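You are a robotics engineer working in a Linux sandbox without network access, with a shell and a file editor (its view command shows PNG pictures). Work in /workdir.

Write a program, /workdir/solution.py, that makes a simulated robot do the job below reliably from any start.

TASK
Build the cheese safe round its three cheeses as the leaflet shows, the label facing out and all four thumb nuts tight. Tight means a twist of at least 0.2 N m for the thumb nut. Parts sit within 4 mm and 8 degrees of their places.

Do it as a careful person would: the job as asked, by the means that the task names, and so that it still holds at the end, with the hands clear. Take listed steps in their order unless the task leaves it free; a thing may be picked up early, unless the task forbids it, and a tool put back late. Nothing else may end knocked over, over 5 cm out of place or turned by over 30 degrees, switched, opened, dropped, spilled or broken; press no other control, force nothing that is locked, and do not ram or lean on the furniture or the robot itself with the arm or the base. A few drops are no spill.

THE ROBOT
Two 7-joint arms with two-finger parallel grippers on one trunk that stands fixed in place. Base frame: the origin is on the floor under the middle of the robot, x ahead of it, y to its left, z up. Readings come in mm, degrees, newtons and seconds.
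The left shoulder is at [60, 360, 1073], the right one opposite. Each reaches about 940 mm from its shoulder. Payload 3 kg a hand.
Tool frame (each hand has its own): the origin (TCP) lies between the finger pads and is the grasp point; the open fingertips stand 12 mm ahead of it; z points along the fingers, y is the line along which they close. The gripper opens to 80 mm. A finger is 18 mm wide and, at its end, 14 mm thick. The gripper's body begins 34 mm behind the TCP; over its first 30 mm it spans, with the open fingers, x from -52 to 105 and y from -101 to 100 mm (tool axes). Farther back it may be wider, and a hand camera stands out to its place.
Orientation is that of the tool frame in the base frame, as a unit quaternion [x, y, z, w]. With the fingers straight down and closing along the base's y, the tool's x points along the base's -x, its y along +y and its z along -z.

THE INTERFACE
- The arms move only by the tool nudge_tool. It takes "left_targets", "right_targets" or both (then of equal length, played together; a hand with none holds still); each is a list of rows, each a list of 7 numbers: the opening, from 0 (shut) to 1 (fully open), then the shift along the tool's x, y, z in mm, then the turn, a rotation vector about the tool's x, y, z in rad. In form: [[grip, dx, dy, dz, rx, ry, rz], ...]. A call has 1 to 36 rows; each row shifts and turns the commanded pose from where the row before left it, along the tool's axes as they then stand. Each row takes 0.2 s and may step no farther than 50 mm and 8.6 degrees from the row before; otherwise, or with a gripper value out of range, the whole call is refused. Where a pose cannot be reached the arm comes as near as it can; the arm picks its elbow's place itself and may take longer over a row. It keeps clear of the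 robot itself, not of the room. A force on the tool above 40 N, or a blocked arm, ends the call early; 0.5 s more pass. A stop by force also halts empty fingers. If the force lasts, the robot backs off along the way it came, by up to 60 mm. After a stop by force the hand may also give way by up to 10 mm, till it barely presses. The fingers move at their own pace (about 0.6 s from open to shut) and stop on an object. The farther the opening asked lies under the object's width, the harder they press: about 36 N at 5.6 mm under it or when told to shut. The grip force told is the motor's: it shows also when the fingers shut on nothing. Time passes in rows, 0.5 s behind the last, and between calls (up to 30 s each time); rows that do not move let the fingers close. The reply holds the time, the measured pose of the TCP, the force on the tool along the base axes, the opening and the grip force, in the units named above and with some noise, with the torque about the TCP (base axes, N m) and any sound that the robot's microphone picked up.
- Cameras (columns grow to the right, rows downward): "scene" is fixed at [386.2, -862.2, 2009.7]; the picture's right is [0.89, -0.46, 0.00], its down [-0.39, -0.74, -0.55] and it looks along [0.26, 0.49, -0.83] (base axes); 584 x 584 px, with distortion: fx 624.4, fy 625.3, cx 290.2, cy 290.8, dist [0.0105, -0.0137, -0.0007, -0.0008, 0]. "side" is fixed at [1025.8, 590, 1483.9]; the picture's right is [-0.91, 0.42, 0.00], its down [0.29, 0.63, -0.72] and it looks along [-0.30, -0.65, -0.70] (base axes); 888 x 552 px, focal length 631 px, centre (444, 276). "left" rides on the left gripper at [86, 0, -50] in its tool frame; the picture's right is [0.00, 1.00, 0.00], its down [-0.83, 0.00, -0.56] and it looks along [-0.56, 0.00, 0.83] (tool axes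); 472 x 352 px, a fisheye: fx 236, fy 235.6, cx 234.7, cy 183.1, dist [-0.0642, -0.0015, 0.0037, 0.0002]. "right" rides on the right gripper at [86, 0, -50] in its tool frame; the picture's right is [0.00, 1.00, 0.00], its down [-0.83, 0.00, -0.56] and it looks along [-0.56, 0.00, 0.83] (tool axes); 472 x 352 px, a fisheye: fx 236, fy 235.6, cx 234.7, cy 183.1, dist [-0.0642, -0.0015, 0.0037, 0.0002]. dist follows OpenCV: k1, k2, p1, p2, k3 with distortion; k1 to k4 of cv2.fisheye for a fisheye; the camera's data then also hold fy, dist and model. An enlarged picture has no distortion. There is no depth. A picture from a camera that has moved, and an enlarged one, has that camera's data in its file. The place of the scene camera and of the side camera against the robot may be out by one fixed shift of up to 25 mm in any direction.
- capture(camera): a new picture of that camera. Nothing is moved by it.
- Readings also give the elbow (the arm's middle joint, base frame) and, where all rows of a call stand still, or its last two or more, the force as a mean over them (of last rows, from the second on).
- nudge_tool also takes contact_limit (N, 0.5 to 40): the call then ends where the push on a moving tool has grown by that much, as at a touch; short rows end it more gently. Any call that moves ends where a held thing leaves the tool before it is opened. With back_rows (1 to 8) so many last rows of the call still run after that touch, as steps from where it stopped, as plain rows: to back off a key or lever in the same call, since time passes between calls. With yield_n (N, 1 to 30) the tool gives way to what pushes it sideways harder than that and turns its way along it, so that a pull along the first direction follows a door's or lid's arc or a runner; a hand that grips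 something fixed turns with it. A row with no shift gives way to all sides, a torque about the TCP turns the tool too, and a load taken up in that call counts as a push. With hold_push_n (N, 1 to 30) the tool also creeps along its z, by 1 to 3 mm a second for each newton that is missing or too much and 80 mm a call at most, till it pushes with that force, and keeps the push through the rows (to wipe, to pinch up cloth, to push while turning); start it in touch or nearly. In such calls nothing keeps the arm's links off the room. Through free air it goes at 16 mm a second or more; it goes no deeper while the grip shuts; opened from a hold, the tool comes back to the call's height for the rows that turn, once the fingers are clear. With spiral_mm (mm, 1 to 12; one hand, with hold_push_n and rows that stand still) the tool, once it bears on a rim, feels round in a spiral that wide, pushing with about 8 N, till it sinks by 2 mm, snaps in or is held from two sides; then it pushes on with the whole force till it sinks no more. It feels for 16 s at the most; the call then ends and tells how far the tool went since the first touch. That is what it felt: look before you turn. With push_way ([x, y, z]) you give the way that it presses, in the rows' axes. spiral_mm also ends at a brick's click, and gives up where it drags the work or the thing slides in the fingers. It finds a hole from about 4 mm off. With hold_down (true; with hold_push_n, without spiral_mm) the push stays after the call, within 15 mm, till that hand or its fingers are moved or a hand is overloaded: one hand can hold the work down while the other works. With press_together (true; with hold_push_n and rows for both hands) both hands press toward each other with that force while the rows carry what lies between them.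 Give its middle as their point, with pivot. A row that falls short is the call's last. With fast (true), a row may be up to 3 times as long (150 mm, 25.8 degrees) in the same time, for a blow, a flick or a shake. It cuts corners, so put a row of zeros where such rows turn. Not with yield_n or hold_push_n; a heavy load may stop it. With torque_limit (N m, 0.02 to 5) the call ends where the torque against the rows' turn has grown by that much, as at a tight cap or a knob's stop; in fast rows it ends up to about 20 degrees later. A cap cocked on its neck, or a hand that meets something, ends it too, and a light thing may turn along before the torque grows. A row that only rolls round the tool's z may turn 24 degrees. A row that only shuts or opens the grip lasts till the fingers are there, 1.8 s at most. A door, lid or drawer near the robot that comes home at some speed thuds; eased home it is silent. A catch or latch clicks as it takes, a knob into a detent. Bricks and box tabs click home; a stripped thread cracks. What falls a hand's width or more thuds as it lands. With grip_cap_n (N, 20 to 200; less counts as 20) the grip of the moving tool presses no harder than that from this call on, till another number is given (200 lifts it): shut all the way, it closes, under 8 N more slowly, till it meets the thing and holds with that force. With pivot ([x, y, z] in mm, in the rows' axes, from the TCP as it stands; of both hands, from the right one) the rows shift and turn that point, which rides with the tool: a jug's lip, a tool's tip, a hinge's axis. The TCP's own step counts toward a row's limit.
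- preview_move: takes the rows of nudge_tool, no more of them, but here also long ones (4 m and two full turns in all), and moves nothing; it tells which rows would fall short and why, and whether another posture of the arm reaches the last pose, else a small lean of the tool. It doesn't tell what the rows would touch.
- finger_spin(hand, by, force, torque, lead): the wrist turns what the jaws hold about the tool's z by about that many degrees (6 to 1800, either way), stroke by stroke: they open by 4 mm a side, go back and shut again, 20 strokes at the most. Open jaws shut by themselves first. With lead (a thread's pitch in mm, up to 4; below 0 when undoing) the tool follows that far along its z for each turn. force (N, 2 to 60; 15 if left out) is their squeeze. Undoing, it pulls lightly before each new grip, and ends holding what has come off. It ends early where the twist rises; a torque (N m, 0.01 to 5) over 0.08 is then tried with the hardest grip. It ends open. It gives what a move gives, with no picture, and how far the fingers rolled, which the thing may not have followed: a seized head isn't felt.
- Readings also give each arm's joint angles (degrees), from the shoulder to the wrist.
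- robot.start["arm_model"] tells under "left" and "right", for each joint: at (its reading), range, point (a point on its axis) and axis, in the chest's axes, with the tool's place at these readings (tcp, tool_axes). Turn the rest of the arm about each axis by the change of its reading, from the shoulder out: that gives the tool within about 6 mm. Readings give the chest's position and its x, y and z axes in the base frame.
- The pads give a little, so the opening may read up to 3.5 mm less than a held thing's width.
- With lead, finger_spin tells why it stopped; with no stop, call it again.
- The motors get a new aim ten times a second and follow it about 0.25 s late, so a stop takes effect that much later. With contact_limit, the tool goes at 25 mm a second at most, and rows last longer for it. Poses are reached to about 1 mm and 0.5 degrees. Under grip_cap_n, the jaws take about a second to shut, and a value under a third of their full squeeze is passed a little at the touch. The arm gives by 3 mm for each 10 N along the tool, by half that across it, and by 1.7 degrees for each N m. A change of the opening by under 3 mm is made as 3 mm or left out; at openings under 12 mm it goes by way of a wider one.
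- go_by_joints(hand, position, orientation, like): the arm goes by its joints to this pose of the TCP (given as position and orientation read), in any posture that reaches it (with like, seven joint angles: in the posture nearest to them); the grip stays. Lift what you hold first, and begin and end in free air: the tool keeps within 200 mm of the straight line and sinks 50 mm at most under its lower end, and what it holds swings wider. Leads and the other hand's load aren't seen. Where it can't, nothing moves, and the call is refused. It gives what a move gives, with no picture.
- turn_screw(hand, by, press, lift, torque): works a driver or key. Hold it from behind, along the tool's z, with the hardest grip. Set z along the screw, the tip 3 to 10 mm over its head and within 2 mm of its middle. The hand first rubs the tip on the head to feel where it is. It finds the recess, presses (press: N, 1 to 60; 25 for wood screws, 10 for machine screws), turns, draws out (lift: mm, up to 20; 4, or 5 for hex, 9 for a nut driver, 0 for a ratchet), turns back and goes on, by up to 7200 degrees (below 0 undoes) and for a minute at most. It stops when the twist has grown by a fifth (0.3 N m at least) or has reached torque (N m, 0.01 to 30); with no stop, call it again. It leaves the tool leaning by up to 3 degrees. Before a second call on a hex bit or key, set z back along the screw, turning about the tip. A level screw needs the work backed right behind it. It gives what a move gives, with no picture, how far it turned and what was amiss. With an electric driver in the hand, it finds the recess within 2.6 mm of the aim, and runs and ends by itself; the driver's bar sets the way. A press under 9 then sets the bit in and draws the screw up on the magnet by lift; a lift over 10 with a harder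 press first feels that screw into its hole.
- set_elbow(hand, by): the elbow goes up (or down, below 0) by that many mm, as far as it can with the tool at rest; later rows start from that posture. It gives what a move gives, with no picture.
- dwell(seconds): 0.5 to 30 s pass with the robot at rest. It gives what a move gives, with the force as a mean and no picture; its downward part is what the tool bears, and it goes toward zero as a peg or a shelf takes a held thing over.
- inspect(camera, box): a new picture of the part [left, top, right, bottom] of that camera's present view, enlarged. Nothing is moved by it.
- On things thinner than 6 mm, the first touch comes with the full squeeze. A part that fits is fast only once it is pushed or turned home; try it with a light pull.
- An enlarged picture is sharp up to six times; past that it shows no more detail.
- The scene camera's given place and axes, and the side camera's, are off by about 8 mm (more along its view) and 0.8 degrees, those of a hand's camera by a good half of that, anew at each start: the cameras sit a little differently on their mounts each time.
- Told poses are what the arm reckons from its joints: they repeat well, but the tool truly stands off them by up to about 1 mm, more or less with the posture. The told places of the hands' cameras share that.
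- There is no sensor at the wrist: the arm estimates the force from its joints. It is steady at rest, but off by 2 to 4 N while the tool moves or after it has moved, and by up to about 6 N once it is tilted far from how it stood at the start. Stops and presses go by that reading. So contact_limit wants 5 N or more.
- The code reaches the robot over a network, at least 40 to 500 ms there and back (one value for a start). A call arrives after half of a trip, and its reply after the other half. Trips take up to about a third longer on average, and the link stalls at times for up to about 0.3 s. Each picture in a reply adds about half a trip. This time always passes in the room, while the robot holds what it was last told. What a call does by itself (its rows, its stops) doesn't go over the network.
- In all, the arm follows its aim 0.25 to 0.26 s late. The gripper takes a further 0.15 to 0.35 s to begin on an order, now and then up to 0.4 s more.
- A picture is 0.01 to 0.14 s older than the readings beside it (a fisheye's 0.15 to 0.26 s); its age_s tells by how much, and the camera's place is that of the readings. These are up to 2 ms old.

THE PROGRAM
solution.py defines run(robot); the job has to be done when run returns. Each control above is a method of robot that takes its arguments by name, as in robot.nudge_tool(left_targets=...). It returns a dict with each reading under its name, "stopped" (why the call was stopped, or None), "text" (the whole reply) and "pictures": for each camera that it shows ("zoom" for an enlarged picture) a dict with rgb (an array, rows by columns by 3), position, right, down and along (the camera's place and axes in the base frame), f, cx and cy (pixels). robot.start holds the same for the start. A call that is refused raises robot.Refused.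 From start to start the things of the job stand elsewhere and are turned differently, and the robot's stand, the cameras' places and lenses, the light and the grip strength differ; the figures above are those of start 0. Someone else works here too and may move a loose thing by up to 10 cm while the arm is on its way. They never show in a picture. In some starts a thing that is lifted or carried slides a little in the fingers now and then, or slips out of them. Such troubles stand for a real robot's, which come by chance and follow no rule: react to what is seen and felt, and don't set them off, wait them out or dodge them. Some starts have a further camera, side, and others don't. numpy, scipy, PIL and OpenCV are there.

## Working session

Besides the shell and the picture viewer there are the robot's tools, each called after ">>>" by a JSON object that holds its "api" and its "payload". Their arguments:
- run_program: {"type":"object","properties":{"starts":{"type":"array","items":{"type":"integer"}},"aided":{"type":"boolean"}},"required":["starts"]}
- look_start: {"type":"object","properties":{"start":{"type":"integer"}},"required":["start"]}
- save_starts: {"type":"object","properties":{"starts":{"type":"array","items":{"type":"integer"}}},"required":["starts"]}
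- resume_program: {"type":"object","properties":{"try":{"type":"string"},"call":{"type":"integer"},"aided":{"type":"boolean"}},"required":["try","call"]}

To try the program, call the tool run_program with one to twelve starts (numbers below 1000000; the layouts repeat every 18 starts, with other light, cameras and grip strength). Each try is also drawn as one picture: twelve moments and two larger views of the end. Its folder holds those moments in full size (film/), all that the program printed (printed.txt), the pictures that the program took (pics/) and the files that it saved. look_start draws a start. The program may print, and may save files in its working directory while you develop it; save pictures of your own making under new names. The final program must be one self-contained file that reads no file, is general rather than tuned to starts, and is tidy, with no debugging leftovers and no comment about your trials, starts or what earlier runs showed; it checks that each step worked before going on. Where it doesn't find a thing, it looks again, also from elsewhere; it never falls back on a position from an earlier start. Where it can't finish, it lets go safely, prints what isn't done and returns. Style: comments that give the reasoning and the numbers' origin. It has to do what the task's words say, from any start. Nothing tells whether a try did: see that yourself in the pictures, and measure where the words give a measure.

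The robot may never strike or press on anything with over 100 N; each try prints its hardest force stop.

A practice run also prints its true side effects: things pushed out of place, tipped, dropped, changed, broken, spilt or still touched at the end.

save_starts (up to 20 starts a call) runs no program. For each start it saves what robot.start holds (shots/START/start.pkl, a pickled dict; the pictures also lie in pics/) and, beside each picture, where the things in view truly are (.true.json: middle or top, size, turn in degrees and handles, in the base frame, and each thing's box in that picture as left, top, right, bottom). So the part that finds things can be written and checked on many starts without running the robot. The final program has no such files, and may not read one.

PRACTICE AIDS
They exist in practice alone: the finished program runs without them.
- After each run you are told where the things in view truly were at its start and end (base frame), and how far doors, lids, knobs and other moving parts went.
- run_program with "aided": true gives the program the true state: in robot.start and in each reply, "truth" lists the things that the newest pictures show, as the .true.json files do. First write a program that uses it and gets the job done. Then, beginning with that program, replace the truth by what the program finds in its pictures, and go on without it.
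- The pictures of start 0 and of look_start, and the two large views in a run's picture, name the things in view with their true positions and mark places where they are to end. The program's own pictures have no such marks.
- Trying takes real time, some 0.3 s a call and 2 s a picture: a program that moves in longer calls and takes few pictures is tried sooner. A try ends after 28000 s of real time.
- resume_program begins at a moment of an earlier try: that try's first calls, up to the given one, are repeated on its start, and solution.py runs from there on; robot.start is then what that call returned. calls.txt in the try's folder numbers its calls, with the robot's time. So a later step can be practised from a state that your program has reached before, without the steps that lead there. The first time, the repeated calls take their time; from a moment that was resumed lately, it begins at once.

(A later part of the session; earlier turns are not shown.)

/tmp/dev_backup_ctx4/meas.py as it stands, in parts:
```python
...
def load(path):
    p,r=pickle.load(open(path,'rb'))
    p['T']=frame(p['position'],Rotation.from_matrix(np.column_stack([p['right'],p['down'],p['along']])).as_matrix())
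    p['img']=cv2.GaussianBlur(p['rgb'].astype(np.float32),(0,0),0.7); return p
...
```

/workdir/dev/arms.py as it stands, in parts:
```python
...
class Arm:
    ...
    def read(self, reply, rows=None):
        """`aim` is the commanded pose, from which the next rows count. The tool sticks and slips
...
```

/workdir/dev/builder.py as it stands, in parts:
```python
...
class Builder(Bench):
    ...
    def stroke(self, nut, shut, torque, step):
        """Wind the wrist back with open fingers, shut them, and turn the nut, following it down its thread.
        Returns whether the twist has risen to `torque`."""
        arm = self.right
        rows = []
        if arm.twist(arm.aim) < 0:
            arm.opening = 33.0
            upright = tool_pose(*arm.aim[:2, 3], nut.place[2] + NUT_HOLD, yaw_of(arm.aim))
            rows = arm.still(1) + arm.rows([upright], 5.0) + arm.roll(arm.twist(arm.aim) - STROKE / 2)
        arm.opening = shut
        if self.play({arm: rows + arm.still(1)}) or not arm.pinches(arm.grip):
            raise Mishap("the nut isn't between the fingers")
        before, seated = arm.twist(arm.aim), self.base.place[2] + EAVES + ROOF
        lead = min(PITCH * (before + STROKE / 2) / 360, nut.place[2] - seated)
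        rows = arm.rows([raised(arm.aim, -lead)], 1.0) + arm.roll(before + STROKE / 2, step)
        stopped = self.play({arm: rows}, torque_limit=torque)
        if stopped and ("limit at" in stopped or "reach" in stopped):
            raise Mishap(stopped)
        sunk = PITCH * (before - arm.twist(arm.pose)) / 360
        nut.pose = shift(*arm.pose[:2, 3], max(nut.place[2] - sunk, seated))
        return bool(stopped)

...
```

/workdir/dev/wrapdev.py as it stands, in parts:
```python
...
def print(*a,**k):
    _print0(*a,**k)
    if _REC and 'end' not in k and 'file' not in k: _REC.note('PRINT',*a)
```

```bash
cd /workdir; awk '/===== 17 /{p=1} /===== 19 /{p=0} p' runs/014_start21/log.txt | grep '^\[' | sed 's/  */ /g; s/{.contact_limit.: \([0-9]*\).0}/CL\1/; s/torque_limit/TL/' | cut -c1-190 | head -150
```

```text
[403 610] ===== 17 nut 1
[404 614] play r11 [593. -51.1 798.4 269.51 0. -0.16] w38.0 g0.0 F[ 1.7 -0.3 0.5] M[0.03 0.17 0.19] 
[405 614] fit nut sup 0.93 d [ 0.71 -0.01 0.16 0. -0. -0. ] at [592.28 -51.47 740.16 -0. 0. ]
[406 615] play r1 [593.4 -51.5 774.9 270. 0.08 0.08] w38.0 g0.0 F[-0.2 0.6 1.1] M[-0.04 -0.09 0.12] 
[407 616] play r5 [592.3 -51.3 755.2 270. 0.24 0.08] w38.0 g0.1 F[1.1 0.5 0.9] M[0.06 0.17 0.21] CL7 
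[408 618] play r1 [592.3 -51.3 755. 270. 0.24 0.08] w24.2 g27.3 F[0.9 0.6 0.8] M[0.05 0.18 0.21] 
[409 619] play r1 [592.2 -51.2 769.6 270. 0.24 0.08] w24.2 g26.9 F[ 0.9 0.9 -0.9] M[ 0.07 0.09 -0.02] 
[410 623] play r19 [ 738.3 -553.5 941.6 259.13 0.07 0.09] w24.2 g26.9 F[ 1.7 -0.7 0.4] M[0.2 0.16 0.11] 
[411 623] hold nut sup 0.97 d(tool) [ 0. 0.1 -0.2 -0. -0. -0. ] at [ 0.11 0.1 14.63 -0. -0.24 -0. ]
[412 623] fit roof sup 0.92 d [-0.33 -0.5 0.17 -0.06 0.16 0.35] at [ 673.33 -453.81 884.17 -92.83 0.17]
[413 625] play r2 [ 739.2 -551.5 942.5 259.13 0.16 0.02] w24.2 g27.2 F[ 0.9 -0.9 -0.1] M[0.12 0.07 0.05] 
[415 628] play r13 [ 738.9 -552. 942.5 348.98 -0.01 0.11] w24.2 g26.9 F[-0.1 -1.2 0.7] M[ 0.3 -0.1 0.15] 
[416 628] fit rod end sup 1.00 d [ 0.6 0.07 -0. -0. 0. -0. ] at [ 738.48 -552.35 906.17 -92.83 0. ]
[417 629] play r2 [ 737.9 -552.3 923.2 349.33 0.11 0.01] w24.2 g27.1 F[ 1.3 0.2 -0.4] M[0.21 0.18 0.13] 
[418 632] stopped nudge_tool stopped in row 9 (right hand): the force on the tool changed by as much as was asked; the commanded pose now l
[418 632] play r10 [ 738.2 -552.8 915.1 349.33 0.11 0.01] w24.1 g27.0 F[ 0.6 0.8 -0.1] M[0.08 0.04 0.12] CL6 
[419 633] play r1 [ 738.2 -552.8 915.1 349.33 0.11 0.01] w24.2 g16.5 F[-0.6 -1.1 -0.1] M[0.08 0.04 0.14] 
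[420 638] play r13 [ 738.5 -552.9 914.3 69.22 -0.1 -0.35] w23.9 g15.4 F[ 2.2 -3.7 0.5] M[0.17 0.18 0.17] {'TL': 0.25} 
[421 643] play r15 [ 738.5 -552.5 914.8 348.86 0.24 -0.09] w24.4 g15.9 F[ 3.9 -1.7 -0.8] M[0. 0.19 0.1 ] 
[422 646] play r13 [ 737.3 -554.3 913.7 69.06 -0.22 -0.12] w23.9 g15.4 F[-0.6 -3.5 1.9] M[ 0.39 0.23 -0.07] {'TL': 0.25} 
[423 652] play r15 [ 738.1 -552.5 914.2 349.22 -0.01 0.11] w24.4 g16.1 F[1.3 0.2 0.2] M[0.33 0. 0.12] 
[424 655] play r13 [ 738.8 -552.2 913.2 68.65 0.35 -0.1 ] w23.9 g14.7 F[ 5.1 -0.7 -1.2] M[-0.1 -0.03 0.09] {'TL': 0.25} 
[425 661] play r15 [ 738.1 -552.4 913.5 348.86 0.01 -0.11] w24.4 g16.7 F[ 0.4 -1.4 0.6] M[0.17 0.1 0.02] 
[426 665] stopped nudge_tool stopped in row 13 (right hand): the torque grew by the amount asked; the commanded pose is now the measured on
[426 665] play r13 [ 738.8 -552.2 912.2 103.65 0.16 -0.02] w23.9 g14.3 F[ 0.3 -0.5 1.8] M[ 0.11 -0.05 0.11] {'TL': 0.25} 
[427 670] play r14 [ 738.5 -552.5 912.6 349.45 -0.14 0.22] w24.1 g26.5 F[-0.1 -1.5 0.3] M[0.28 0.11 0.1 ] 
[429 688] play r72 [ 738.8 -553.1 911.8 68.81 -0.06 -0.09] w23.8 g27.0 F[-0.4 -3.9 1. ] M[0.17 0.13 0.15] {'TL': 0.4} 
[430 693] play r15 [ 738.7 -552.5 912. 349.22 -0.11 -0.01] w24.3 g26.5 F[ 0.2 -2.5 1.3] M[0.27 0.02 0.06] 
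[432 710] play r72 [ 738.8 -552.7 911.1 69.48 0.07 0.09] w24.3 g26.8 F[ 0.1 -0.1 0.3] M[ 0.18 -0.02 0.05] {'TL': 0.4} 
[433 714] play r15 [ 738.8 -552.2 910.7 349.09 0.13 -0.1 ] w24.3 g26.6 F[ 0.9 -0.9 0.1] M[0.22 0.16 0.1 ] 
[435 730] play r71 [ 739. -552.7 910.2 69.06 0.09 -0.06] w24.2 g26.8 F[ 1. -1.1 0.8] M[0.45 0.33 0.26] {'TL': 0.4} 
[435 730] PRINT Starting the step again: the nut doesn't come tight.
[436 731] play l2 [ 640.6 469.8 1019.7 179.89 -0.34 -0. ] w19.4 g0.0 F[ 2.9 0.4 -2.1] M[ 0.25 0.4 -0.06] r2 [ 739. -552.7 910.2 69.22 0.09 -0.07] w24.2 g27.0 F[ 1.1 -1.2 0.7] M[0.45 0.33 0.2
[437 732] play r1 [ 739. -552.7 910.2 69.22 0.09 -0.07] w38.2 g0.1 F[ 1.1 -1.2 0.8] M[0.46 0.32 0.27] 
[438 734] play r7 [ 738.7 -552.2 939.8 69.22 0.09 -0.07] w38.2 g0.0 F[-0.2 -0.6 -0.8] M[ 0.28 -0.04 0.09] CL12 
[439 738] play r19 [ 739. -552.3 954. 210.13 0.08 -0.14] w38.2 g0.0 F[ 0.4 0.6 -0.6] M[ 0.18 0.13 -0.04] 
[440 738] fit nut sup 0.99 d [-1.26 0.24 0.08 0. -0. 0. ] at [ 737.74 -552.46 895.19 0. 0. ]
[441 740] play r1 [ 737.1 -552.4 930.7 210.02 0.08 -0.14] w38.2 g0.0 F[0.7 0. 1. ] M[ 0. 0.13 -0.01] 
[442 741] play r6 [ 737.4 -552.2 909.2 209.91 0.17 0.19] w38.2 g0.0 F[ 1.6 -0.6 0. ] M[0.15 0.07 0.2 ] CL7 
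[443 743] play r1 [ 737.6 -552.7 909.3 209.91 0.2 0.3 ] w24.4 g27.2 F[ 2.5 -2. -0.1] M[0.04 0.02 0.14] 
[444 744] play r1 [ 737.6 -552.7 909.3 209.8 0.2 0.3] w24.6 g16.9 F[ 0.2 -2.4 0.5] M[0.03 0.03 0.15] 
[445 746] play r7 [ 738.9 -551.6 909.3 68.91 -0.19 0.13] w24.4 g16.3 F[4.3 0.6 0.5] M[0.14 0. 0.16] {'TL': 0.25} 
[446 752] play r15 [ 737.2 -552.3 909.5 349.09 0.01 -0.11] w24.4 g16.0 F[ 0.8 -0.8 0.6] M[0.29 0.26 0.18] 
[447 756] play r13 [ 738.5 -552. 909.7 69.32 -0.09 0.07] w24.4 g16.6 F[ 2.3 -1.2 1.1] M[0.28 0.11 0.15] {'TL': 0.25} 
[448 761] play r15 [ 737.6 -552.9 909.5 349.33 0.23 0.02] w23.9 g16.4 F[-1. -1.7 -0.3] M[ 0.11 -0.05 0.06] 
[449 763] stopped nudge_tool stopped in row 5 (right hand): the torque grew by the amount asked; the commanded pose is now the measured one
[449 763] play r13 [ 737.8 -552.1 909.2 287.09 -0.25 -0.04] w24.1 g15.7 F[ 0.2 -0.7 2.4] M[0.17 0.15 0.14] {'TL': 0.25} 
[450 764] play r1 [ 737.8 -552.1 909.2 287.09 -0.25 -0.04] w23.9 g27.0 F[ 1.1 -1.1 2. ] M[0.22 0.14 0.13] 
[452 781] play r56 [ 738.5 -552.3 909.6 69.8 0.09 -0.07] w24.1 g27.2 F[ 1. -0.4 0.3] M[0.22 0.05 0.23] {'TL': 0.4} 
[453 786] play r15 [ 737.8 -552.9 908.3 348.75 0.13 -0.1 ] w23.8 g26.9 F[ 0.2 -0.5 -0.1] M[-0.04 0.08 -0.08] 
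[454 791] stopped nudge_tool stopped in row 19 (right hand): the torque grew by the amount asked; the commanded pose is now the measured on
[454 791] play r71 [ 738. -552.1 908.5 284.79 -0.16 0.02] w23.8 g27.2 F[0.6 0.1 0.9] M[ 0.35 -0.33 0.36] {'TL': 0.4} 
[455 792] play r1 [ 738. -552.2 908.5 284.79 -0.16 0.02] w37.8 g0.1 F[-0.1 -0.5 0.9] M[ 0.36 -0.17 0.28] 
[456 793] play r2 [ 738.2 -552.4 954. 284.79 -0.16 0.02] w37.8 g0.0 F[ 0.8 1.6 -1.4] M[-0.07 0.17 0.06] 
[457 793] fit roof sup 0.93 d [ 0.55 -0.04 -0.03 -0.01 0.11 -0.35] at [ 673.15 -453.96 883.97 -93.17 0.12]
[458 793] fit nut sup 0.96 d [ 0.73 0.21 0.12 0. 0. -0. ] at [ 737.93 -553.13 894.09 -93.17 0. ]
[458 793] ===== 18 nut 2
[459 798] play r18 [602.5 0.2 799.1 210.38 -0.08 0.14] w37.8 g0.0 F[-0.2 0.3 0.9] M[ 0.07 -0.09 0.11] 
[460 798] fit nut sup 0.94 d [-0.03 0.04 0.15 0. -0. 0. ] at [603.28 -0.2 740.19 0. 0. ]
[461 799] play r1 [602.9 -0.5 775.7 209.91 -0.22 0.06] w37.8 g0.1 F[-1.5 0.4 0.2] M[ 0.16 -0.18 0.04] 
[462 801] play r6 [603.4 -0.2 754.5 209.91 0.16 -0.28] w37.8 g0.0 F[0.9 1.1 1.2] M[0.08 0.01 0.16] CL7 
[463 802] play r1 [603.4 -0.1 754.6 209.91 0.16 -0.28] w24.4 g27.2 F[0.9 1.1 1.2] M[0.1 0.02 0.16] 
[464 803] play r1 [603.4 -0. 769.3 209.91 0.27 -0.31] w24.4 g27.2 F[ 1.2 -0.7 -0.9] M[0.19 0.17 0. ] 
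[465 806] play r11 [ 748.3 -362.3 943.7 274.46 0.33 0.15] w24.4 g27.2 F[ 0.8 0.3 -1. ] M[0.19 0.16 0.1 ] 
[466 806] hold nut sup 0.86 d(tool) [ 0. 0.12 -0.38 -0. -0. -0. ] at [ 0.11 0.12 14.03 -0. -0.16 -0. ]
[467 806] fit roof sup 0.92 d [ 0.43 -0.48 0.16 -0.01 0.07 -0.03] at [ 672.62 -454.07 884.16 -93.2 0.07]
[468 808] play r2 [ 747.9 -362.6 943. 274.94 0.33 0.15] w24.4 g26.9 F[ 0.5 0.8 -0.3] M[0.12 0.09 0.12] 
[470 811] play r13 [ 747.5 -363.1 942.9 364.59 0.22 -0.12] w24.4 g26.7 F[1.1 0.5 1.3] M[0.09 0.26 0.03] 
[471 811] fit rod end sup 1.00 d [-0.02 1.1 -0. -0. 0. -0. ] at [ 748.91 -363.01 906.16 -93.2 0. ]
[472 812] play r2 [ 748.9 -362.6 923.3 365.04 0.11 -0.01] w24.4 g27.2 F[1.4 1. 1.3] M[0.08 0.21 0.25] 
[473 815] play r10 [ 749.4 -362.7 914.7 365.04 0.11 -0.01] w24.4 g27.2 F[1.4 0.6 4.7] M[0.07 0.19 0.29] CL6 
[474 816] play r1 [ 749.4 -362.7 914.7 365.04 0.11 -0.01] w24.6 g16.7 F[1.4 0.6 4.8] M[0.06 0.2 0.29] 
[475 820] play r13 [ 748.9 -362.4 914. 84.89 0.01 -0.16] w24.6 g16.5 F[0.1 0.6 3.6] M[0.08 0.09 0.33] {'TL': 0.25} 
[476 825] play r15 [ 749.3 -362.7 913.9 364.93 -0.22 0.24] w24.3 g15.9 F[0.6 0.7 0.4] M[0.18 0.1 0.22] 
[477 828] play r13 [ 748.7 -362.3 913.1 84.57 0.16 0.01] w24.3 g16.1 F[-0.7 -0.2 -1.1] M[ 0.19 -0.02 0.19] {'TL': 0.25} 
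[478 834] play r15 [ 749.1 -362.8 914.3 364.93 -0.11 0. ] w24.2 g16.3 F[-1. 0.5 -0.1] M[ 0.17 -0.15 0.09] 
[479 838] play r13 [ 748.8 -362.5 913.4 84.57 0.08 -0.08] w23.9 g16.3 F[ 1.3 -0.8 0.1] M[0.24 0. 0.09] {'TL': 0.25} 
[480 844] play r15 [ 749.5 -362.3 912.9 364.93 -0.35 -0.1 ] w24.4 g16.1 F[ 1.2 -0.1 0.4] M[0.25 0.06 0.14] 
[481 847] play r13 [ 748.7 -362.7 912.3 84.73 0.16 0.01] w23.9 g14.8 F[ 0.5 -1. 0.9] M[0.27 0.09 0.2 ] {'TL': 0.25} 
[482 853] play r15 [ 749.4 -362.6 912.7 365.04 -0.24 -0.33] w24.4 g15.9 F[ 0.5 -0.2 1.3] M[0.19 0.01 0.15] 
[483 857] play r13 [ 749.1 -362.5 911.8 84.32 -0.16 -0.01] w23.9 g15.2 F[ 0. -0.3 0.5] M[0.21 0.01 0.23] {'TL': 0.25} 
[484 862] play r15 [ 749.4 -362.4 911.9 365.16 0.11 -0.01] w24.4 g16.1 F[-0.3 0.3 0.3] M[0.05 0.03 0.25] 
[485 866] play r13 [ 748.9 -362.3 911.2 84.57 0.08 -0.08] w24.4 g15.6 F[ 0.3 -0.5 0.6] M[0.27 0.11 0.18] {'TL': 0.25} 
[486 871] play r15 [ 749.1 -362.4 911.4 365.04 0.23 -0.01] w24.4 g16.6 F[ 0. -0.1 0.4] M[0.31 0.06 0.2 ] 
[487 876] play r13 [ 749.3 -362.1 910.7 84.81 -0.16 -0.01] w24.4 g16.0 F[ 1.2 -0.1 2.3] M[ 0.07 -0.05 0.21] {'TL': 0.25} 
[488 881] play r15 [ 749. -362.4 909.7 364.93 -0.23 -0.1 ] w23.9 g16.3 F[0.5 0.7 0.9] M[ 0.14 -0.01 0.13] 
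[489 885] stopped nudge_tool stopped in row 13 (right hand): the torque grew by the amount asked; the commanded pose is now the measured on
[489 885] play r13 [ 749.1 -363. 908.9 102.34 0.16 -0.02] w24.3 g14.0 F[ 0.7 -0.1 1. ] M[0.11 0.1 0.29] {'TL': 0.25} 
[490 890] play r14 [ 749.3 -362.5 910. 364.93 -0.01 -0.23] w24.3 g26.6 F[-0.6 0.6 0.9] M[ 0.37 -0.09 0.26] 
[492 902] stopped nudge_tool stopped in row 3 (right hand): the torque grew by the amount asked; the commanded pose is now the measured one
[492 902] play r72 [ 749.2 -362.7 909.7 221.22 0.25 0.03] w23.8 g27.0 F[0. 0.3 1.3] M[ 0.27 -0.06 0.26] {'TL': 0.4} 
[493 904] play r1 [ 749.2 -362.7 909.7 221.22 0.25 0.03] w37.8 g0.0 F[0.2 0. 1.1] M[ 0.16 -0.09 0.12] 
[494 904] play r2 [ 749.5 -363.3 954.9 221.22 0.11 -0.04] w37.8 g0.0 F[0.4 0.6 1. ] M[0.13 0.08 0.16] 
[495 904] fit roof sup 0.94 d [-0.14 0. 0.02 -0.02 -0. 0.22] at [ 672.62 -453.76 884.02 -92.99 0.02]
[496 904] fit nut sup 0.94 d [-0.2 1.07 0.08 0. -0. -0. ] at [ 748.51 -362.4 894.09 -92.99 0. ]
```

```bash
cd /workdir; for s in 22 23; do echo == $s; awk '/===== 21 /{p=1} p' runs/014_start$s/log.txt | grep '^\[' | sed 's/  */ /g; s/{.contact_limit.: \([0-9]*\).0}/CL\1/; s/torque_limit/TL/' | cut -c1-600; done
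```

```text
== 22
[395 908] ===== 21 extra
[396 911] play r6 [ 607.8 -350.8 954.2 325.67 0.08 0.14] w37.6 g0.0 F[ 3. -2.1 0.3] M[0.36 0.12 0.09] 
[397 912] play r1 [ 608.2 -350.3 929.6 326.28 -0.22 -0.07] w37.6 g0.2 F[ 3.3 -3.4 -0.1] M[ 0.44 0.27 -0.03] 
[398 914] play r6 [ 608. -351.3 908.8 326.03 -0.19 -0.18] w37.6 g0.0 F[ 2.1 -2.1 1.1] M[0.37 0.18 0.02] CL7 
[399 923] SPIN 0.25 None [ 607.8 -350.3 908.4 236.05 -0. 0. ] {'stopped': None, 'clock': 922.9, 'fingers rolled': 90.0, 'strokes': 2}
[400 931] SPIN 0.4 None [ 607.9 -350.7 908.3 145.7 -0.22 -0.07] {'stopped': None, 'clock': 931.1, 'fingers rolled': 90.0, 'strokes': 2}
[401 932] play r1 [ 607.9 -350.7 908.3 145.7 -0.22 -0.07] w38.0 g0.0 F[ 1.3 -2.4 1.1] M[0.43 0.04 0.03] 
[402 933] play r2 [ 607.3 -350.6 948.2 145.7 -0.22 -0.07] w38.0 g0.1 F[ 1.7 -3.1 -1.8] M[ 0.25 0.12 -0.07] 
[403 934] play l1 [ 640.3 469.4 1020.8 180. -0. 0. ] w39.1 g0.1 F[-0.7 -0.1 -0.1] M[ 0.04 -0.07 -0.07] 
[404 935] play l2 [ 640.4 470.4 1019.7 180. -0. 0. ] w39.1 g0.2 F[-0.7 0. 0.2] M[ 0.03 -0.19 -0.01] 
[405 936] play r1 [ 607.3 -350.6 948.2 145.7 -0.22 -0.07] w38.0 g0.1 F[ 1.6 -2.9 -1.5] M[ 0.23 0.1 -0.09] 
[406 938] play r6 [ 631.6 -539.8 1020.9 180.34 0.23 0.11] w38.0 g0.1 F[ 0.8 -1.4 0.5] M[0.15 0.05 0.23] 
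[406 938] PRINT DONE 938
== 23
[453 982] ===== 21 extra
[454 984] play r2 [ 620.4 -334.3 953.9 327.84 0.11 0.03] w37.8 g0.1 F[-1.4 -1. 0.6] M[ 0.18 -0.25 -0.27] 
[455 984] play r1 [ 620.4 -333.5 928.8 327.26 -0. 0. ] w37.8 g0.1 F[-0.4 -0.6 2.7] M[ 0.03 -0.12 -0.17] 
[456 986] play r5 [ 620.6 -334. 908.9 327.73 -0.11 -0.03] w37.8 g0.0 F[-0.1 0.1 3.8] M[-0.09 -0.2 -0.11] CL7 
[457 988] play r1 [ 620.5 -334.1 909. 327.84 -0.11 -0.03] w23.5 g43.2 F[-0.1 -0.2 3.7] M[ 0.08 -0.23 -0.03] 
[458 989] play r3 [ 620.5 -334. 909. 326.76 -0.11 -0.03] w23.7 g42.5 F[-0.4 -0.4 3.1] M[-0.16 -0.15 0.11] 
[459 990] play r3 [ 620.5 -334. 909. 325.34 -0.11 -0.03] w23.7 g42.9 F[-0.7 0.2 3.1] M[-0.3 -0.02 0.14] 
[460 992] play r3 [ 620.5 -334. 909. 323.89 -0. 0. ] w23.7 g43.0 F[-1. 0.5 3.3] M[-0.36 0.03 0.23] 
[461 993] play r3 [ 620.5 -334. 909. 322.44 -0. 0. ] w23.7 g42.9 F[-1. 0.5 2.6] M[-0.13 -0.29 0.3 ] 
[462 994] play r3 [ 620.5 -334. 909. 320.74 -0. 0. ] w23.7 g43.3 F[ 0.1 -0.1 3.1] M[-0.27 0.04 0.14] 
[463 996] play r3 [ 620.4 -333.9 909. 319.14 -0. 0. ] w23.9 g42.8 F[0.6 0.6 2.7] M[-0.08 -0.15 0.19] 
[464 997] play r3 [ 620.4 -333.9 909. 317.69 -0. 0. ] w23.9 g43.0 F[1.1 0.3 2.4] M[-0.22 0.03 0.05] 
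[465 998] play r3 [ 620.4 -333.8 909. 316.1 -0. 0. ] w24.1 g42.6 F[-0.3 -0.2 2.3] M[-0.14 -0.07 0.03] 
[466 1000] play r3 [ 620.3 -333.8 909. 314.57 -0. 0. ] w24.1 g42.9 F[ 0.7 -0.1 2.4] M[-0.03 -0.11 0.15] 
[467 1001] play r3 [ 620.3 -333.8 909. 312.97 -0. 0. ] w24.1 g43.0 F[0.3 0.3 2.5] M[-0.06 -0.12 0.1 ] 
[468 1002] play r3 [ 620.3 -333.7 909. 311.33 -0. 0. ] w24.1 g43.3 F[0.3 1.2 1.5] M[-0.27 0.05 0.04] 
[469 1004] play r3 [ 620.3 -333.7 909. 309.95 0.1 0.05] w24.1 g43.5 F[-1.3 0.7 1.8] M[-0.06 -0.18 -0.07] 
[470 1005] play r3 [ 620.3 -333.7 909. 308.56 0.1 0.05] w24.1 g43.1 F[-0.6 0.5 2.1] M[-0.06 -0.09 0.12] 
[471 1006] play r3 [ 620.3 -333.7 909. 307.02 0.1 0.05] w24.1 g42.7 F[-0.2 0.2 2.3] M[ 0.02 -0.07 0.02] 
[472 1008] play r7 [ 620.5 -333.8 909. 297.07 0.1 0.06] w23.5 g43.0 F[ 0.3 -0.6 1.6] M[ 0.24 -0.03 0.04] 
[473 1010] play r7 [ 620.6 -333.8 909. 287.09 -0. 0. ] w23.9 g43.4 F[-0.2 -1.5 2.2] M[0.16 0.24 0.12] 
[474 1012] play r7 [ 620.6 -333.8 909. 276.65 -0. 0. ] w24.1 g42.6 F[ 0.7 -0.7 0.1] M[ 0.17 -0.02 -0.02] 
[475 1015] play r7 [ 620.6 -334. 909. 267. -0. 0. ] w23.5 g42.9 F[ 0.1 -1.5 1.6] M[ 0.18 0.07 -0.15] 
[476 1016] play r1 [ 620.6 -334. 909. 266.51 -0. 0. ] w37.6 g0.0 F[-0.3 -1.5 1.6] M[ 0.23 -0.07 -0.24] 
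[477 1017] play r2 [ 620.4 -333.9 949.1 266.51 -0. 0. ] w37.6 g0.1 F[ 0.9 -2.2 -1.6] M[ 0.32 -0.11 -0.18] 
[478 1018] play l1 [ 642.4 471.3 1017.7 179.77 0.11 0.11] w37.8 g0.0 F[ 1.6 0.6 -0.4] M[-0.18 0.18 0.2 ] 
[479 1019] play l2 [ 640.2 469.9 1019.6 179.77 0.11 0.11] w37.8 g0.0 F[ 1.9 0.5 -0.3] M[-0.09 0.19 0.19] 
[480 1020] play r1 [ 620.6 -333.8 948.9 266.51 -0. 0. ] w37.6 g0.1 F[ 0.8 -2.2 -1.5] M[ 0.31 -0.12 -0.18] 
[481 1023] play r12 [ 630.9 -540.6 1020.3 180. 0.11 -0.11] w37.6 g0.0 F[ 0.5 -0.8 0.5] M[ 0.08 -0.01 -0.31] 
[481 1023] PRINT DONE 1023
```

```bash
cd /workdir; for r in runs/01[234]_*; do n=$(grep -c "left the tool" $r/log.txt); if [ $n != 0 ]; then echo "== $r"; grep -B4 -A2 "left the tool" $r/log.txt | grep '^\[' | grep -v "fit \|PRINT" | sed 's/ M\[[^]]*\]//g; s/  */ /g; s/{.contact_limit.: \([0-9]*\).0}/CL\1/' | cut -c1-170; fi; done
```

```text
== runs/014_start18
[81 109] play r1 [ 642.5 -267.5 812. 270.97 0.08 0.08] w54.5 g0.0 F[ 0.4 -1.2 1.7] 
[82 112] play r11 [ 642.4 -268. 765.5 271.46 0.16 -0. ] w54.5 g0.0 F[-0.5 -1. 0.8] CL7 
[83 113] play r1 [ 642.3 -268. 765.2 271.46 0.16 -0. ] w41.2 g15.3 F[-0.7 -1. 0.9] 
[84 114] play r1 [ 641.9 -268.1 780.2 271.46 0.08 -0.08] w41.2 g15.4 F[-1.3 -1.9 -0.4] 
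[85 115] stopped nudge_tool stopped in row 4 (right hand): the held thing left the tool; the commanded pose is now the measured one
[85 115] play r14 [ 641.5 -269.3 930.6 271.46 -0.16 0. ] w38.2 g0.0 F[ 0.9 -0.9 1. ] 
[86 116] play l2 [ 640.3 469.8 1020.1 179.77 -0.11 -0. ] w80.0 g0.0 F[-0.1 1.3 -1. ] r2 [ 641.5 -269.3 930.8 271.46 -0.16 0. ] w38.2 g0.0 F[ 0.7 -0.7 1.2] 
[87 118] play r1 [ 641.4 -269.3 930.7 271.46 -0.16 0. ] w55.2 g0.0 F[ 0.8 -0.7 1. ] 
[159 237] play l1 [769.1 194.7 886.9 32.27 0.3 -0.21] w39.1 g0.1 F[-0.9 1.3 0.2] 
[160 239] play l7 [769.8 195.6 861.5 32.27 0.22 -0.06] w39.1 g0.0 F[0.7 0.3 1.3] CL7 
[161 240] play l1 [769.9 195.6 861.8 32.27 -0.08 0.14] w26.0 g40.5 F[0. 0.1 1.5] 
[162 241] play l1 [770.8 195.5 876.1 32.27 -0.16 0.28] w26.0 g40.1 F[ 0.3 0.9 -1. ] 
[163 243] stopped nudge_tool stopped in row 5 (left hand): the held thing left the tool; the commanded pose is now the measured one
[163 243] play l17 [ 763.4 158. 1007.6 44.31 0.11 -0.04] w0.0 g30.0 F[-0.3 0.9 -0.9] thud
[164 244] play l2 [ 763.3 157.5 1007.4 44.31 0.11 -0.04] w0.0 g30.5 F[ 0.1 1.1 -0.5] r2 [ 630.5 -539.9 1019.9 180.11 -0. -0. ] w39.1 g0.0 F[-0.2 -0.1 0.3] 
[165 245] play l1 [ 763.3 157.5 1007.4 44.31 0.11 -0.04] w39.1 g0.0 F[-0.1 1. -0.6] 
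== runs/014_start19
[549 1001] play r1 [592.5 48.1 775.6 210.27 0.11 -0.03] w37.5 g0.0 F[ 2.7 -2.3 -0.6] 
[550 1003] play r6 [591.8 47.5 754.2 210.27 0.11 -0.03] w37.5 g0.1 F[ 1. -2. 0.2] CL7 
[551 1005] play r1 [591.8 47.4 754.3 209.66 0.11 -0.03] w24.2 g45.1 F[ 0.4 -2.5 0.3] 
[552 1006] play r1 [591.1 47. 769. 209.66 0.11 -0.03] w24.2 g45.2 F[ 0.7 -1.9 -0.8] 
[553 1009] stopped nudge_tool stopped in row 13 (right hand): the held thing left the tool; the commanded pose is now the measured one
[553 1009] play r18 [ 601.6 -341.7 942.4 242.93 -0.16 -0.04] w0.0 g34.4 F[ 0.8 -1.6 -0.5] thud, thud
[554 1010] play l2 [ 639.8 470.5 1020.3 180.34 -0.11 0.46] w19.5 g0.0 F[-0.3 -1.5 -1.3] r2 [ 601.6 -342. 942.1 242.77 -0.1 0.06] w0.0 g34.7 F[ 0.2 -0.8 -0.9] 
[555 1012] play r1 [ 601.6 -342. 942.1 242.77 -0.1 0.06] w38.1 g0.2 F[ 0.3 -0.9 -0.9] 
== runs/014_start20
[24 37] play r6 [ 837.9 -368.9 766.4 286.26 -0.14 0.18] w28.5 g0.0 F[-1.1 2.3 -1.2] CL7 
[25 38] play r1 [ 838.1 -368.9 766.6 286.17 -0.14 0.18] w15.9 g27.6 F[-0.3 2.2 -1. ] 
[26 39] play r1 [ 838. -369.1 781. 286.17 -0.14 0.18] w15.9 g28.1 F[ 0.6 0.5 -3.5] 
[27 40] play r1 [ 837.4 -369.5 796. 286.17 -0.07 0.09] w15.9 g27.9 F[ 0.3 1.3 -4.8] 
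[28 42] stopped nudge_tool stopped in row 6 (right hand): the held thing left the tool; the commanded pose is now the measured one
[28 42] play r17 [ 784.2 -479.5 812.5 249.64 0.25 -0.04] w0.0 g22.4 F[ 0.1 0.2 -0.2] 
[29 44] play l2 [ 639.6 469.2 1020.3 180.11 -0.11 0. ] w79.9 g0.0 F[ 1.3 -2.3 0.3] r2 [ 784.2 -479.6 812.5 249.64 0.25 -0.04] w0.0 g21.7 F[-0.1 0.1 0. ] 
[30 45] play r1 [ 784.2 -479.7 812.5 249.64 0.25 -0.04] w28.9 g0.1 F[-0.1 0. 0.1] 
[412 629] play r1 [593.1 100.8 776. 270. -0.24 -0.08] w38.1 g0.1 F[-0.1 1.9 0.4] 
[413 631] play r6 [593.7 100.2 754.9 270. -0.08 -0.24] w38.1 g0.0 F[-0.1 0.5 0.3] CL7 
[414 632] play r1 [593.6 100.3 755.2 270. -0.08 0.24] w24.4 g28.1 F[0.3 0.4 0.3] 
[415 633] play r1 [593.6 100.9 769.9 270. -0. 0.32] w24.4 g28.1 F[ 1.9 1.4 -0.7] 
[416 635] stopped nudge_tool stopped in row 4 (right hand): the held thing left the tool; the commanded pose is now the measured one
[416 635] play r22 [594.2 101. 905.8 270. -0. 0.16] w0.0 g21.7 F[ 0. -0.1 0.4] thud
[417 636] play l2 [ 639.8 470.4 1019.8 180. 0.11 0.23] w19.2 g0.1 F[ 1.1 -1.9 0.3] r2 [594.2 101.2 905.8 270. 0.08 0.08] w0.0 g22.1 F[-0.2 0.3 0.2] thud, thud, thud, thud
[418 637] play r1 [594.2 101.1 905.8 270. 0.08 0.08] w38.1 g0.1 F[-0.2 0.3 0.2] 
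[454 708] play r1 [699.1 69.6 768.8 270.32 -0.08 -0.08] w24.1 g27.4 F[ 0.2 1.5 -1. ] 
[455 712] play r19 [ 739.9 -542.5 942.6 259.86 0.16 0.01] w24.1 g28.0 F[ 0.5 0.9 -0.5] 
[456 712] hold nut sup 0.98 d(tool) [-0. -0.26 -1.94 0. 0. -0. ] at [ 0.08 -0.26 12.54 0. 0.08 -0. ]
[458 716] stopped nudge_tool stopped in row 11 (right hand): the held thing left the tool; the commanded pose is now the measured one
[458 716] play r22 [ 641.5 -133.7 958.8 266.68 -0.32 -0.01] w0.0 g21.7 F[ 0.1 -0.3 -0.1] thud
[459 717] play l2 [ 639.9 469.7 1021. 180.23 -0.11 0. ] w79.9 g0.1 F[ 1.7 -0.8 -0.9] r2 [ 641.5 -133.8 958.7 266.6 -0.32 -0.01] w0.0 g22.3 F[ 0. -0.2 -0.4] 
[460 718] play r1 [ 641.5 -133.8 958.7 266.6 -0.32 -0.01] w38.1 g0.0 F[-0.1 -0.1 -0.3] 
```

```bash
cd /workdir; ls runs/014_start22 | head -40; python3 - <<'E'
import json
t=json.load(open('shots/0/pics/000_scene.true.json')) if False else None
import glob
print(glob.glob('shots/0/*')+glob.glob('shots/0/*/*'))
E
```

```text
calls.txt
ck00.pkl
ck01.pkl
ck02.pkl
ck03.pkl
ck04.pkl
ck08.pkl
ck09.pkl
ck10.pkl
ck11.pkl
ck16.pkl
ck17.pkl
ck18.pkl
ck19.pkl
ck20.pkl
ck21.pkl
film
film.png
log.txt
ov
pics
printed.txt
record.pkl
solution.py
['shots/0/start.pkl', 'shots/0/pics', 'shots/0/pics/000_scene.png', 'shots/0/pics/000_left.json', 'shots/0/pics/000_left.png', 'shots/0/pics/000_side.true.json', 'shots/0/pics/000_scene.json', 'shots/0/pics/000_scene.true.json', 'shots/0/pics/000_right.true.json', 'shots/0/pics/000_right.png', 'shots/0/pics/000_left.true.json', 'shots/0/pics/000_side.json', 'shots/0/pics/000_right.json', 'shots/0/pics/000_side.png']
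```

```bash
cd /workdir; python3 - <<'E'
import re,glob
for r in sorted(glob.glob('runs/01[234]_*')):
    L=open(r+'/log.txt').read().split('\n'); out=[]; n=0
    for l in L:
        m=re.match(r'\[(\d+) (\d+)\]\s+hold (.*?) sup ([\d.]+) d\(tool\) \[(.*?)\] at \[(.*?)\]',l)
        if m:
            n+=1; d=[float(x) for x in m[5].split()]
            if abs(d[2])>1.2 or abs(d[0])>2 or abs(d[4])>2: out.append(f"{m[1]}:{m[3].split()[0]} s{m[4]} dx{d[0]:.1f} dz{d[2]:.1f} ry{d[4]:.1f}")
        m=re.match(r'\[(\d+) (\d+)\]\s+fit (.*? panel) (right)? sup ([\d.]+) d \[(.*?)\] at \[(.*?)\]',l)
        if m and m[4]:
            d=[float(x) for x in m[6].split()]
            if abs(d[2])>1.5 or abs(d[4])>2: out.append(f"{m[1]}:P dx{d[0]:.1f} dz{d[2]:.1f} ry{d[4]:.1f}")
        if 'left the tool' in l and 'stopped' in l: out.append(l.split(']')[0][1:].split()[0]+':OUT')
    print(r[5:],n,'|',' ; '.join(out))
E
```

```text
012_start0 95 | 228:post s0.97 dx-0.6 dz2.5 ry-0.7 ; 435:short s0.72 dx0.1 dz1.4 ry0.1 ; 471:short s0.92 dx0.8 dz1.5 ry2.8 ; 473:short s0.83 dx0.4 dz1.2 ry2.1 ; 475:short s0.76 dx0.1 dz-2.2 ry-2.8 ; 478:short s0.66 dx-0.0 dz-0.0 ry-10.0 ; 480:short s0.91 dx-0.5 dz0.7 ry-15.3 ; 483:short s0.88 dx0.0 dz0.0 ry-11.2 ; 485:short s0.83 dx0.0 dz-0.3 ry-13.2 ; 489:short s1.00 dx-0.1 dz-2.2 ry-10.4 ; 522:short s0.96 dx0.1 dz-0.5 ry-3.7 ; 530:short s0.96 dx0.0 dz0.4 ry3.4
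012_start1 48 | 82:ashed s0.84 dx0.7 dz-1.0 ry-2.3 ; 271:long s0.93 dx0.3 dz1.4 ry1.8 ; 279:long s0.85 dx0.1 dz-1.1 ry-7.5 ; 302:long s0.85 dx0.0 dz0.0 ry-9.6 ; 304:long s0.93 dx0.1 dz0.1 ry-10.2 ; 338:short s0.87 dx0.1 dz-2.3 ry-2.5
012_start11 55 | 85:ashed s0.89 dx2.5 dz-1.0 ry-7.5 ; 88:ashed s0.92 dx0.4 dz0.4 ry2.9 ; 226:post s0.98 dx-0.7 dz-1.2 ry-0.3 ; 291:short s0.90 dx0.2 dz0.8 ry2.8 ; 293:short s0.87 dx0.1 dz-1.2 ry-2.8 ; 295:short s0.93 dx0.3 dz0.5 ry2.5 ; 299:short s0.94 dx0.1 dz-1.0 ry-2.5 ; 325:short s0.85 dx0.1 dz-1.7 ry-0.2 ; 356:labelled s0.98 dx0.2 dz-1.3 ry-0.3 ; 394:nut s0.97 dx-1.6 dz0.5 ry-3.4 ; 438:nut s0.94 dx-0.9 dz0.6 ry-3.9 ; 551:nut s0.95 dx-1.8 dz0.8 ry-5.1 ; 611:nut s0.41 dx-2.5 dz0.2 ry7.9 ; 614:nut s0.40 dx-2.5 dz0.2 ry7.6
012_start2 8 | 83:ashed s0.84 dx3.0 dz-1.6 ry1.7
012_start3 43 | 25:roof s0.93 dx-0.1 dz-1.2 ry0.1 ; 89:ashed s0.75 dx2.5 dz-0.5 ry-1.6 ; 274:short s0.97 dx0.2 dz-1.4 ry-1.4 ; 300:short s0.85 dx1.0 dz0.2 ry2.4 ; 308:short s0.86 dx0.1 dz-1.2 ry-2.8 ; 318:short s0.88 dx-0.0 dz-1.4 ry-3.2 ; 335:short s0.93 dx-0.0 dz-2.2 ry-2.7
012_start5 63 | 82:ashed s0.85 dx1.5 dz-1.4 ry-1.8 ; 264:long s0.74 dx0.7 dz1.6 ry3.2 ; 272:long s0.81 dx0.1 dz-1.9 ry-3.6 ; 274:long s0.92 dx0.2 dz0.8 ry2.5 ; 276:long s0.85 dx0.1 dz-1.2 ry-2.6 ; 307:short s0.89 dx1.1 dz0.7 ry2.2 ; 313:short s0.72 dx0.1 dz-2.9 ry-2.5 ; 330:short s0.80 dx0.1 dz-2.2 ry-2.8 ; 347:short s0.88 dx0.2 dz1.8 ry2.1 ; 349:short s0.81 dx0.2 dz1.6 ry1.9 ; 353:short s0.81 dx0.0 dz-3.5 ry-2.2 ; 366:short s0.87 dx0.2 dz2.0 ry2.3 ; 372:short s0.83 dx0.1 dz-2.6 ry-2.4 ; 376:short s0.81 dx0.1 dz1.3 ry0.2 ; 380:short s0.77 dx0.1 dz-1.7 ry-2.1 ; 388:short s0.82 dx0.1 dz1.8 ry1.8 ; 393:short s0.79 dx0.1 dz-1.9 ry-2.0 ; 410:short s0.84 dx-0.1 dz-1.5 ry-1.9
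013_start0 0 | 
013_start1 0 | 
013_start2 0 | 
013_start3 0 | 
013_start4 0 | 
013_start5 0 | 
014_start18 11 | 85:OUT ; 85:OUT ; 109:ashed s0.52 dx0.4 dz4.5 ry-2.9 ; 112:ashed s0.55 dx0.4 dz0.4 ry5.4 ; 163:OUT ; 163:OUT
014_start19 21 | 69:goat s0.92 dx-1.5 dz1.4 ry-2.7 ; 86:ashed s0.83 dx-0.5 dz-0.1 ry-4.8 ; 553:OUT ; 553:OUT
014_start20 20 | 28:OUT ; 28:OUT ; 86:goat s0.82 dx-0.6 dz1.6 ry-2.1 ; 117:washed s0.94 dx-0.5 dz-0.6 ry-5.3 ; 416:OUT ; 416:OUT ; 456:nut s0.98 dx-0.0 dz-1.9 ry0.0 ; 458:OUT ; 458:OUT
014_start21 23 | 48:rack s0.78 dx0.6 dz13.2 ry-7.8 ; 93:ashed s0.94 dx2.8 dz-1.2 ry-2.9 ; 96:ashed s0.95 dx0.3 dz-0.3 ry3.1 ; 99:ashed s0.90 dx-0.3 dz0.1 ry-3.2
014_start22 15 | 
014_start23 20 | 
```

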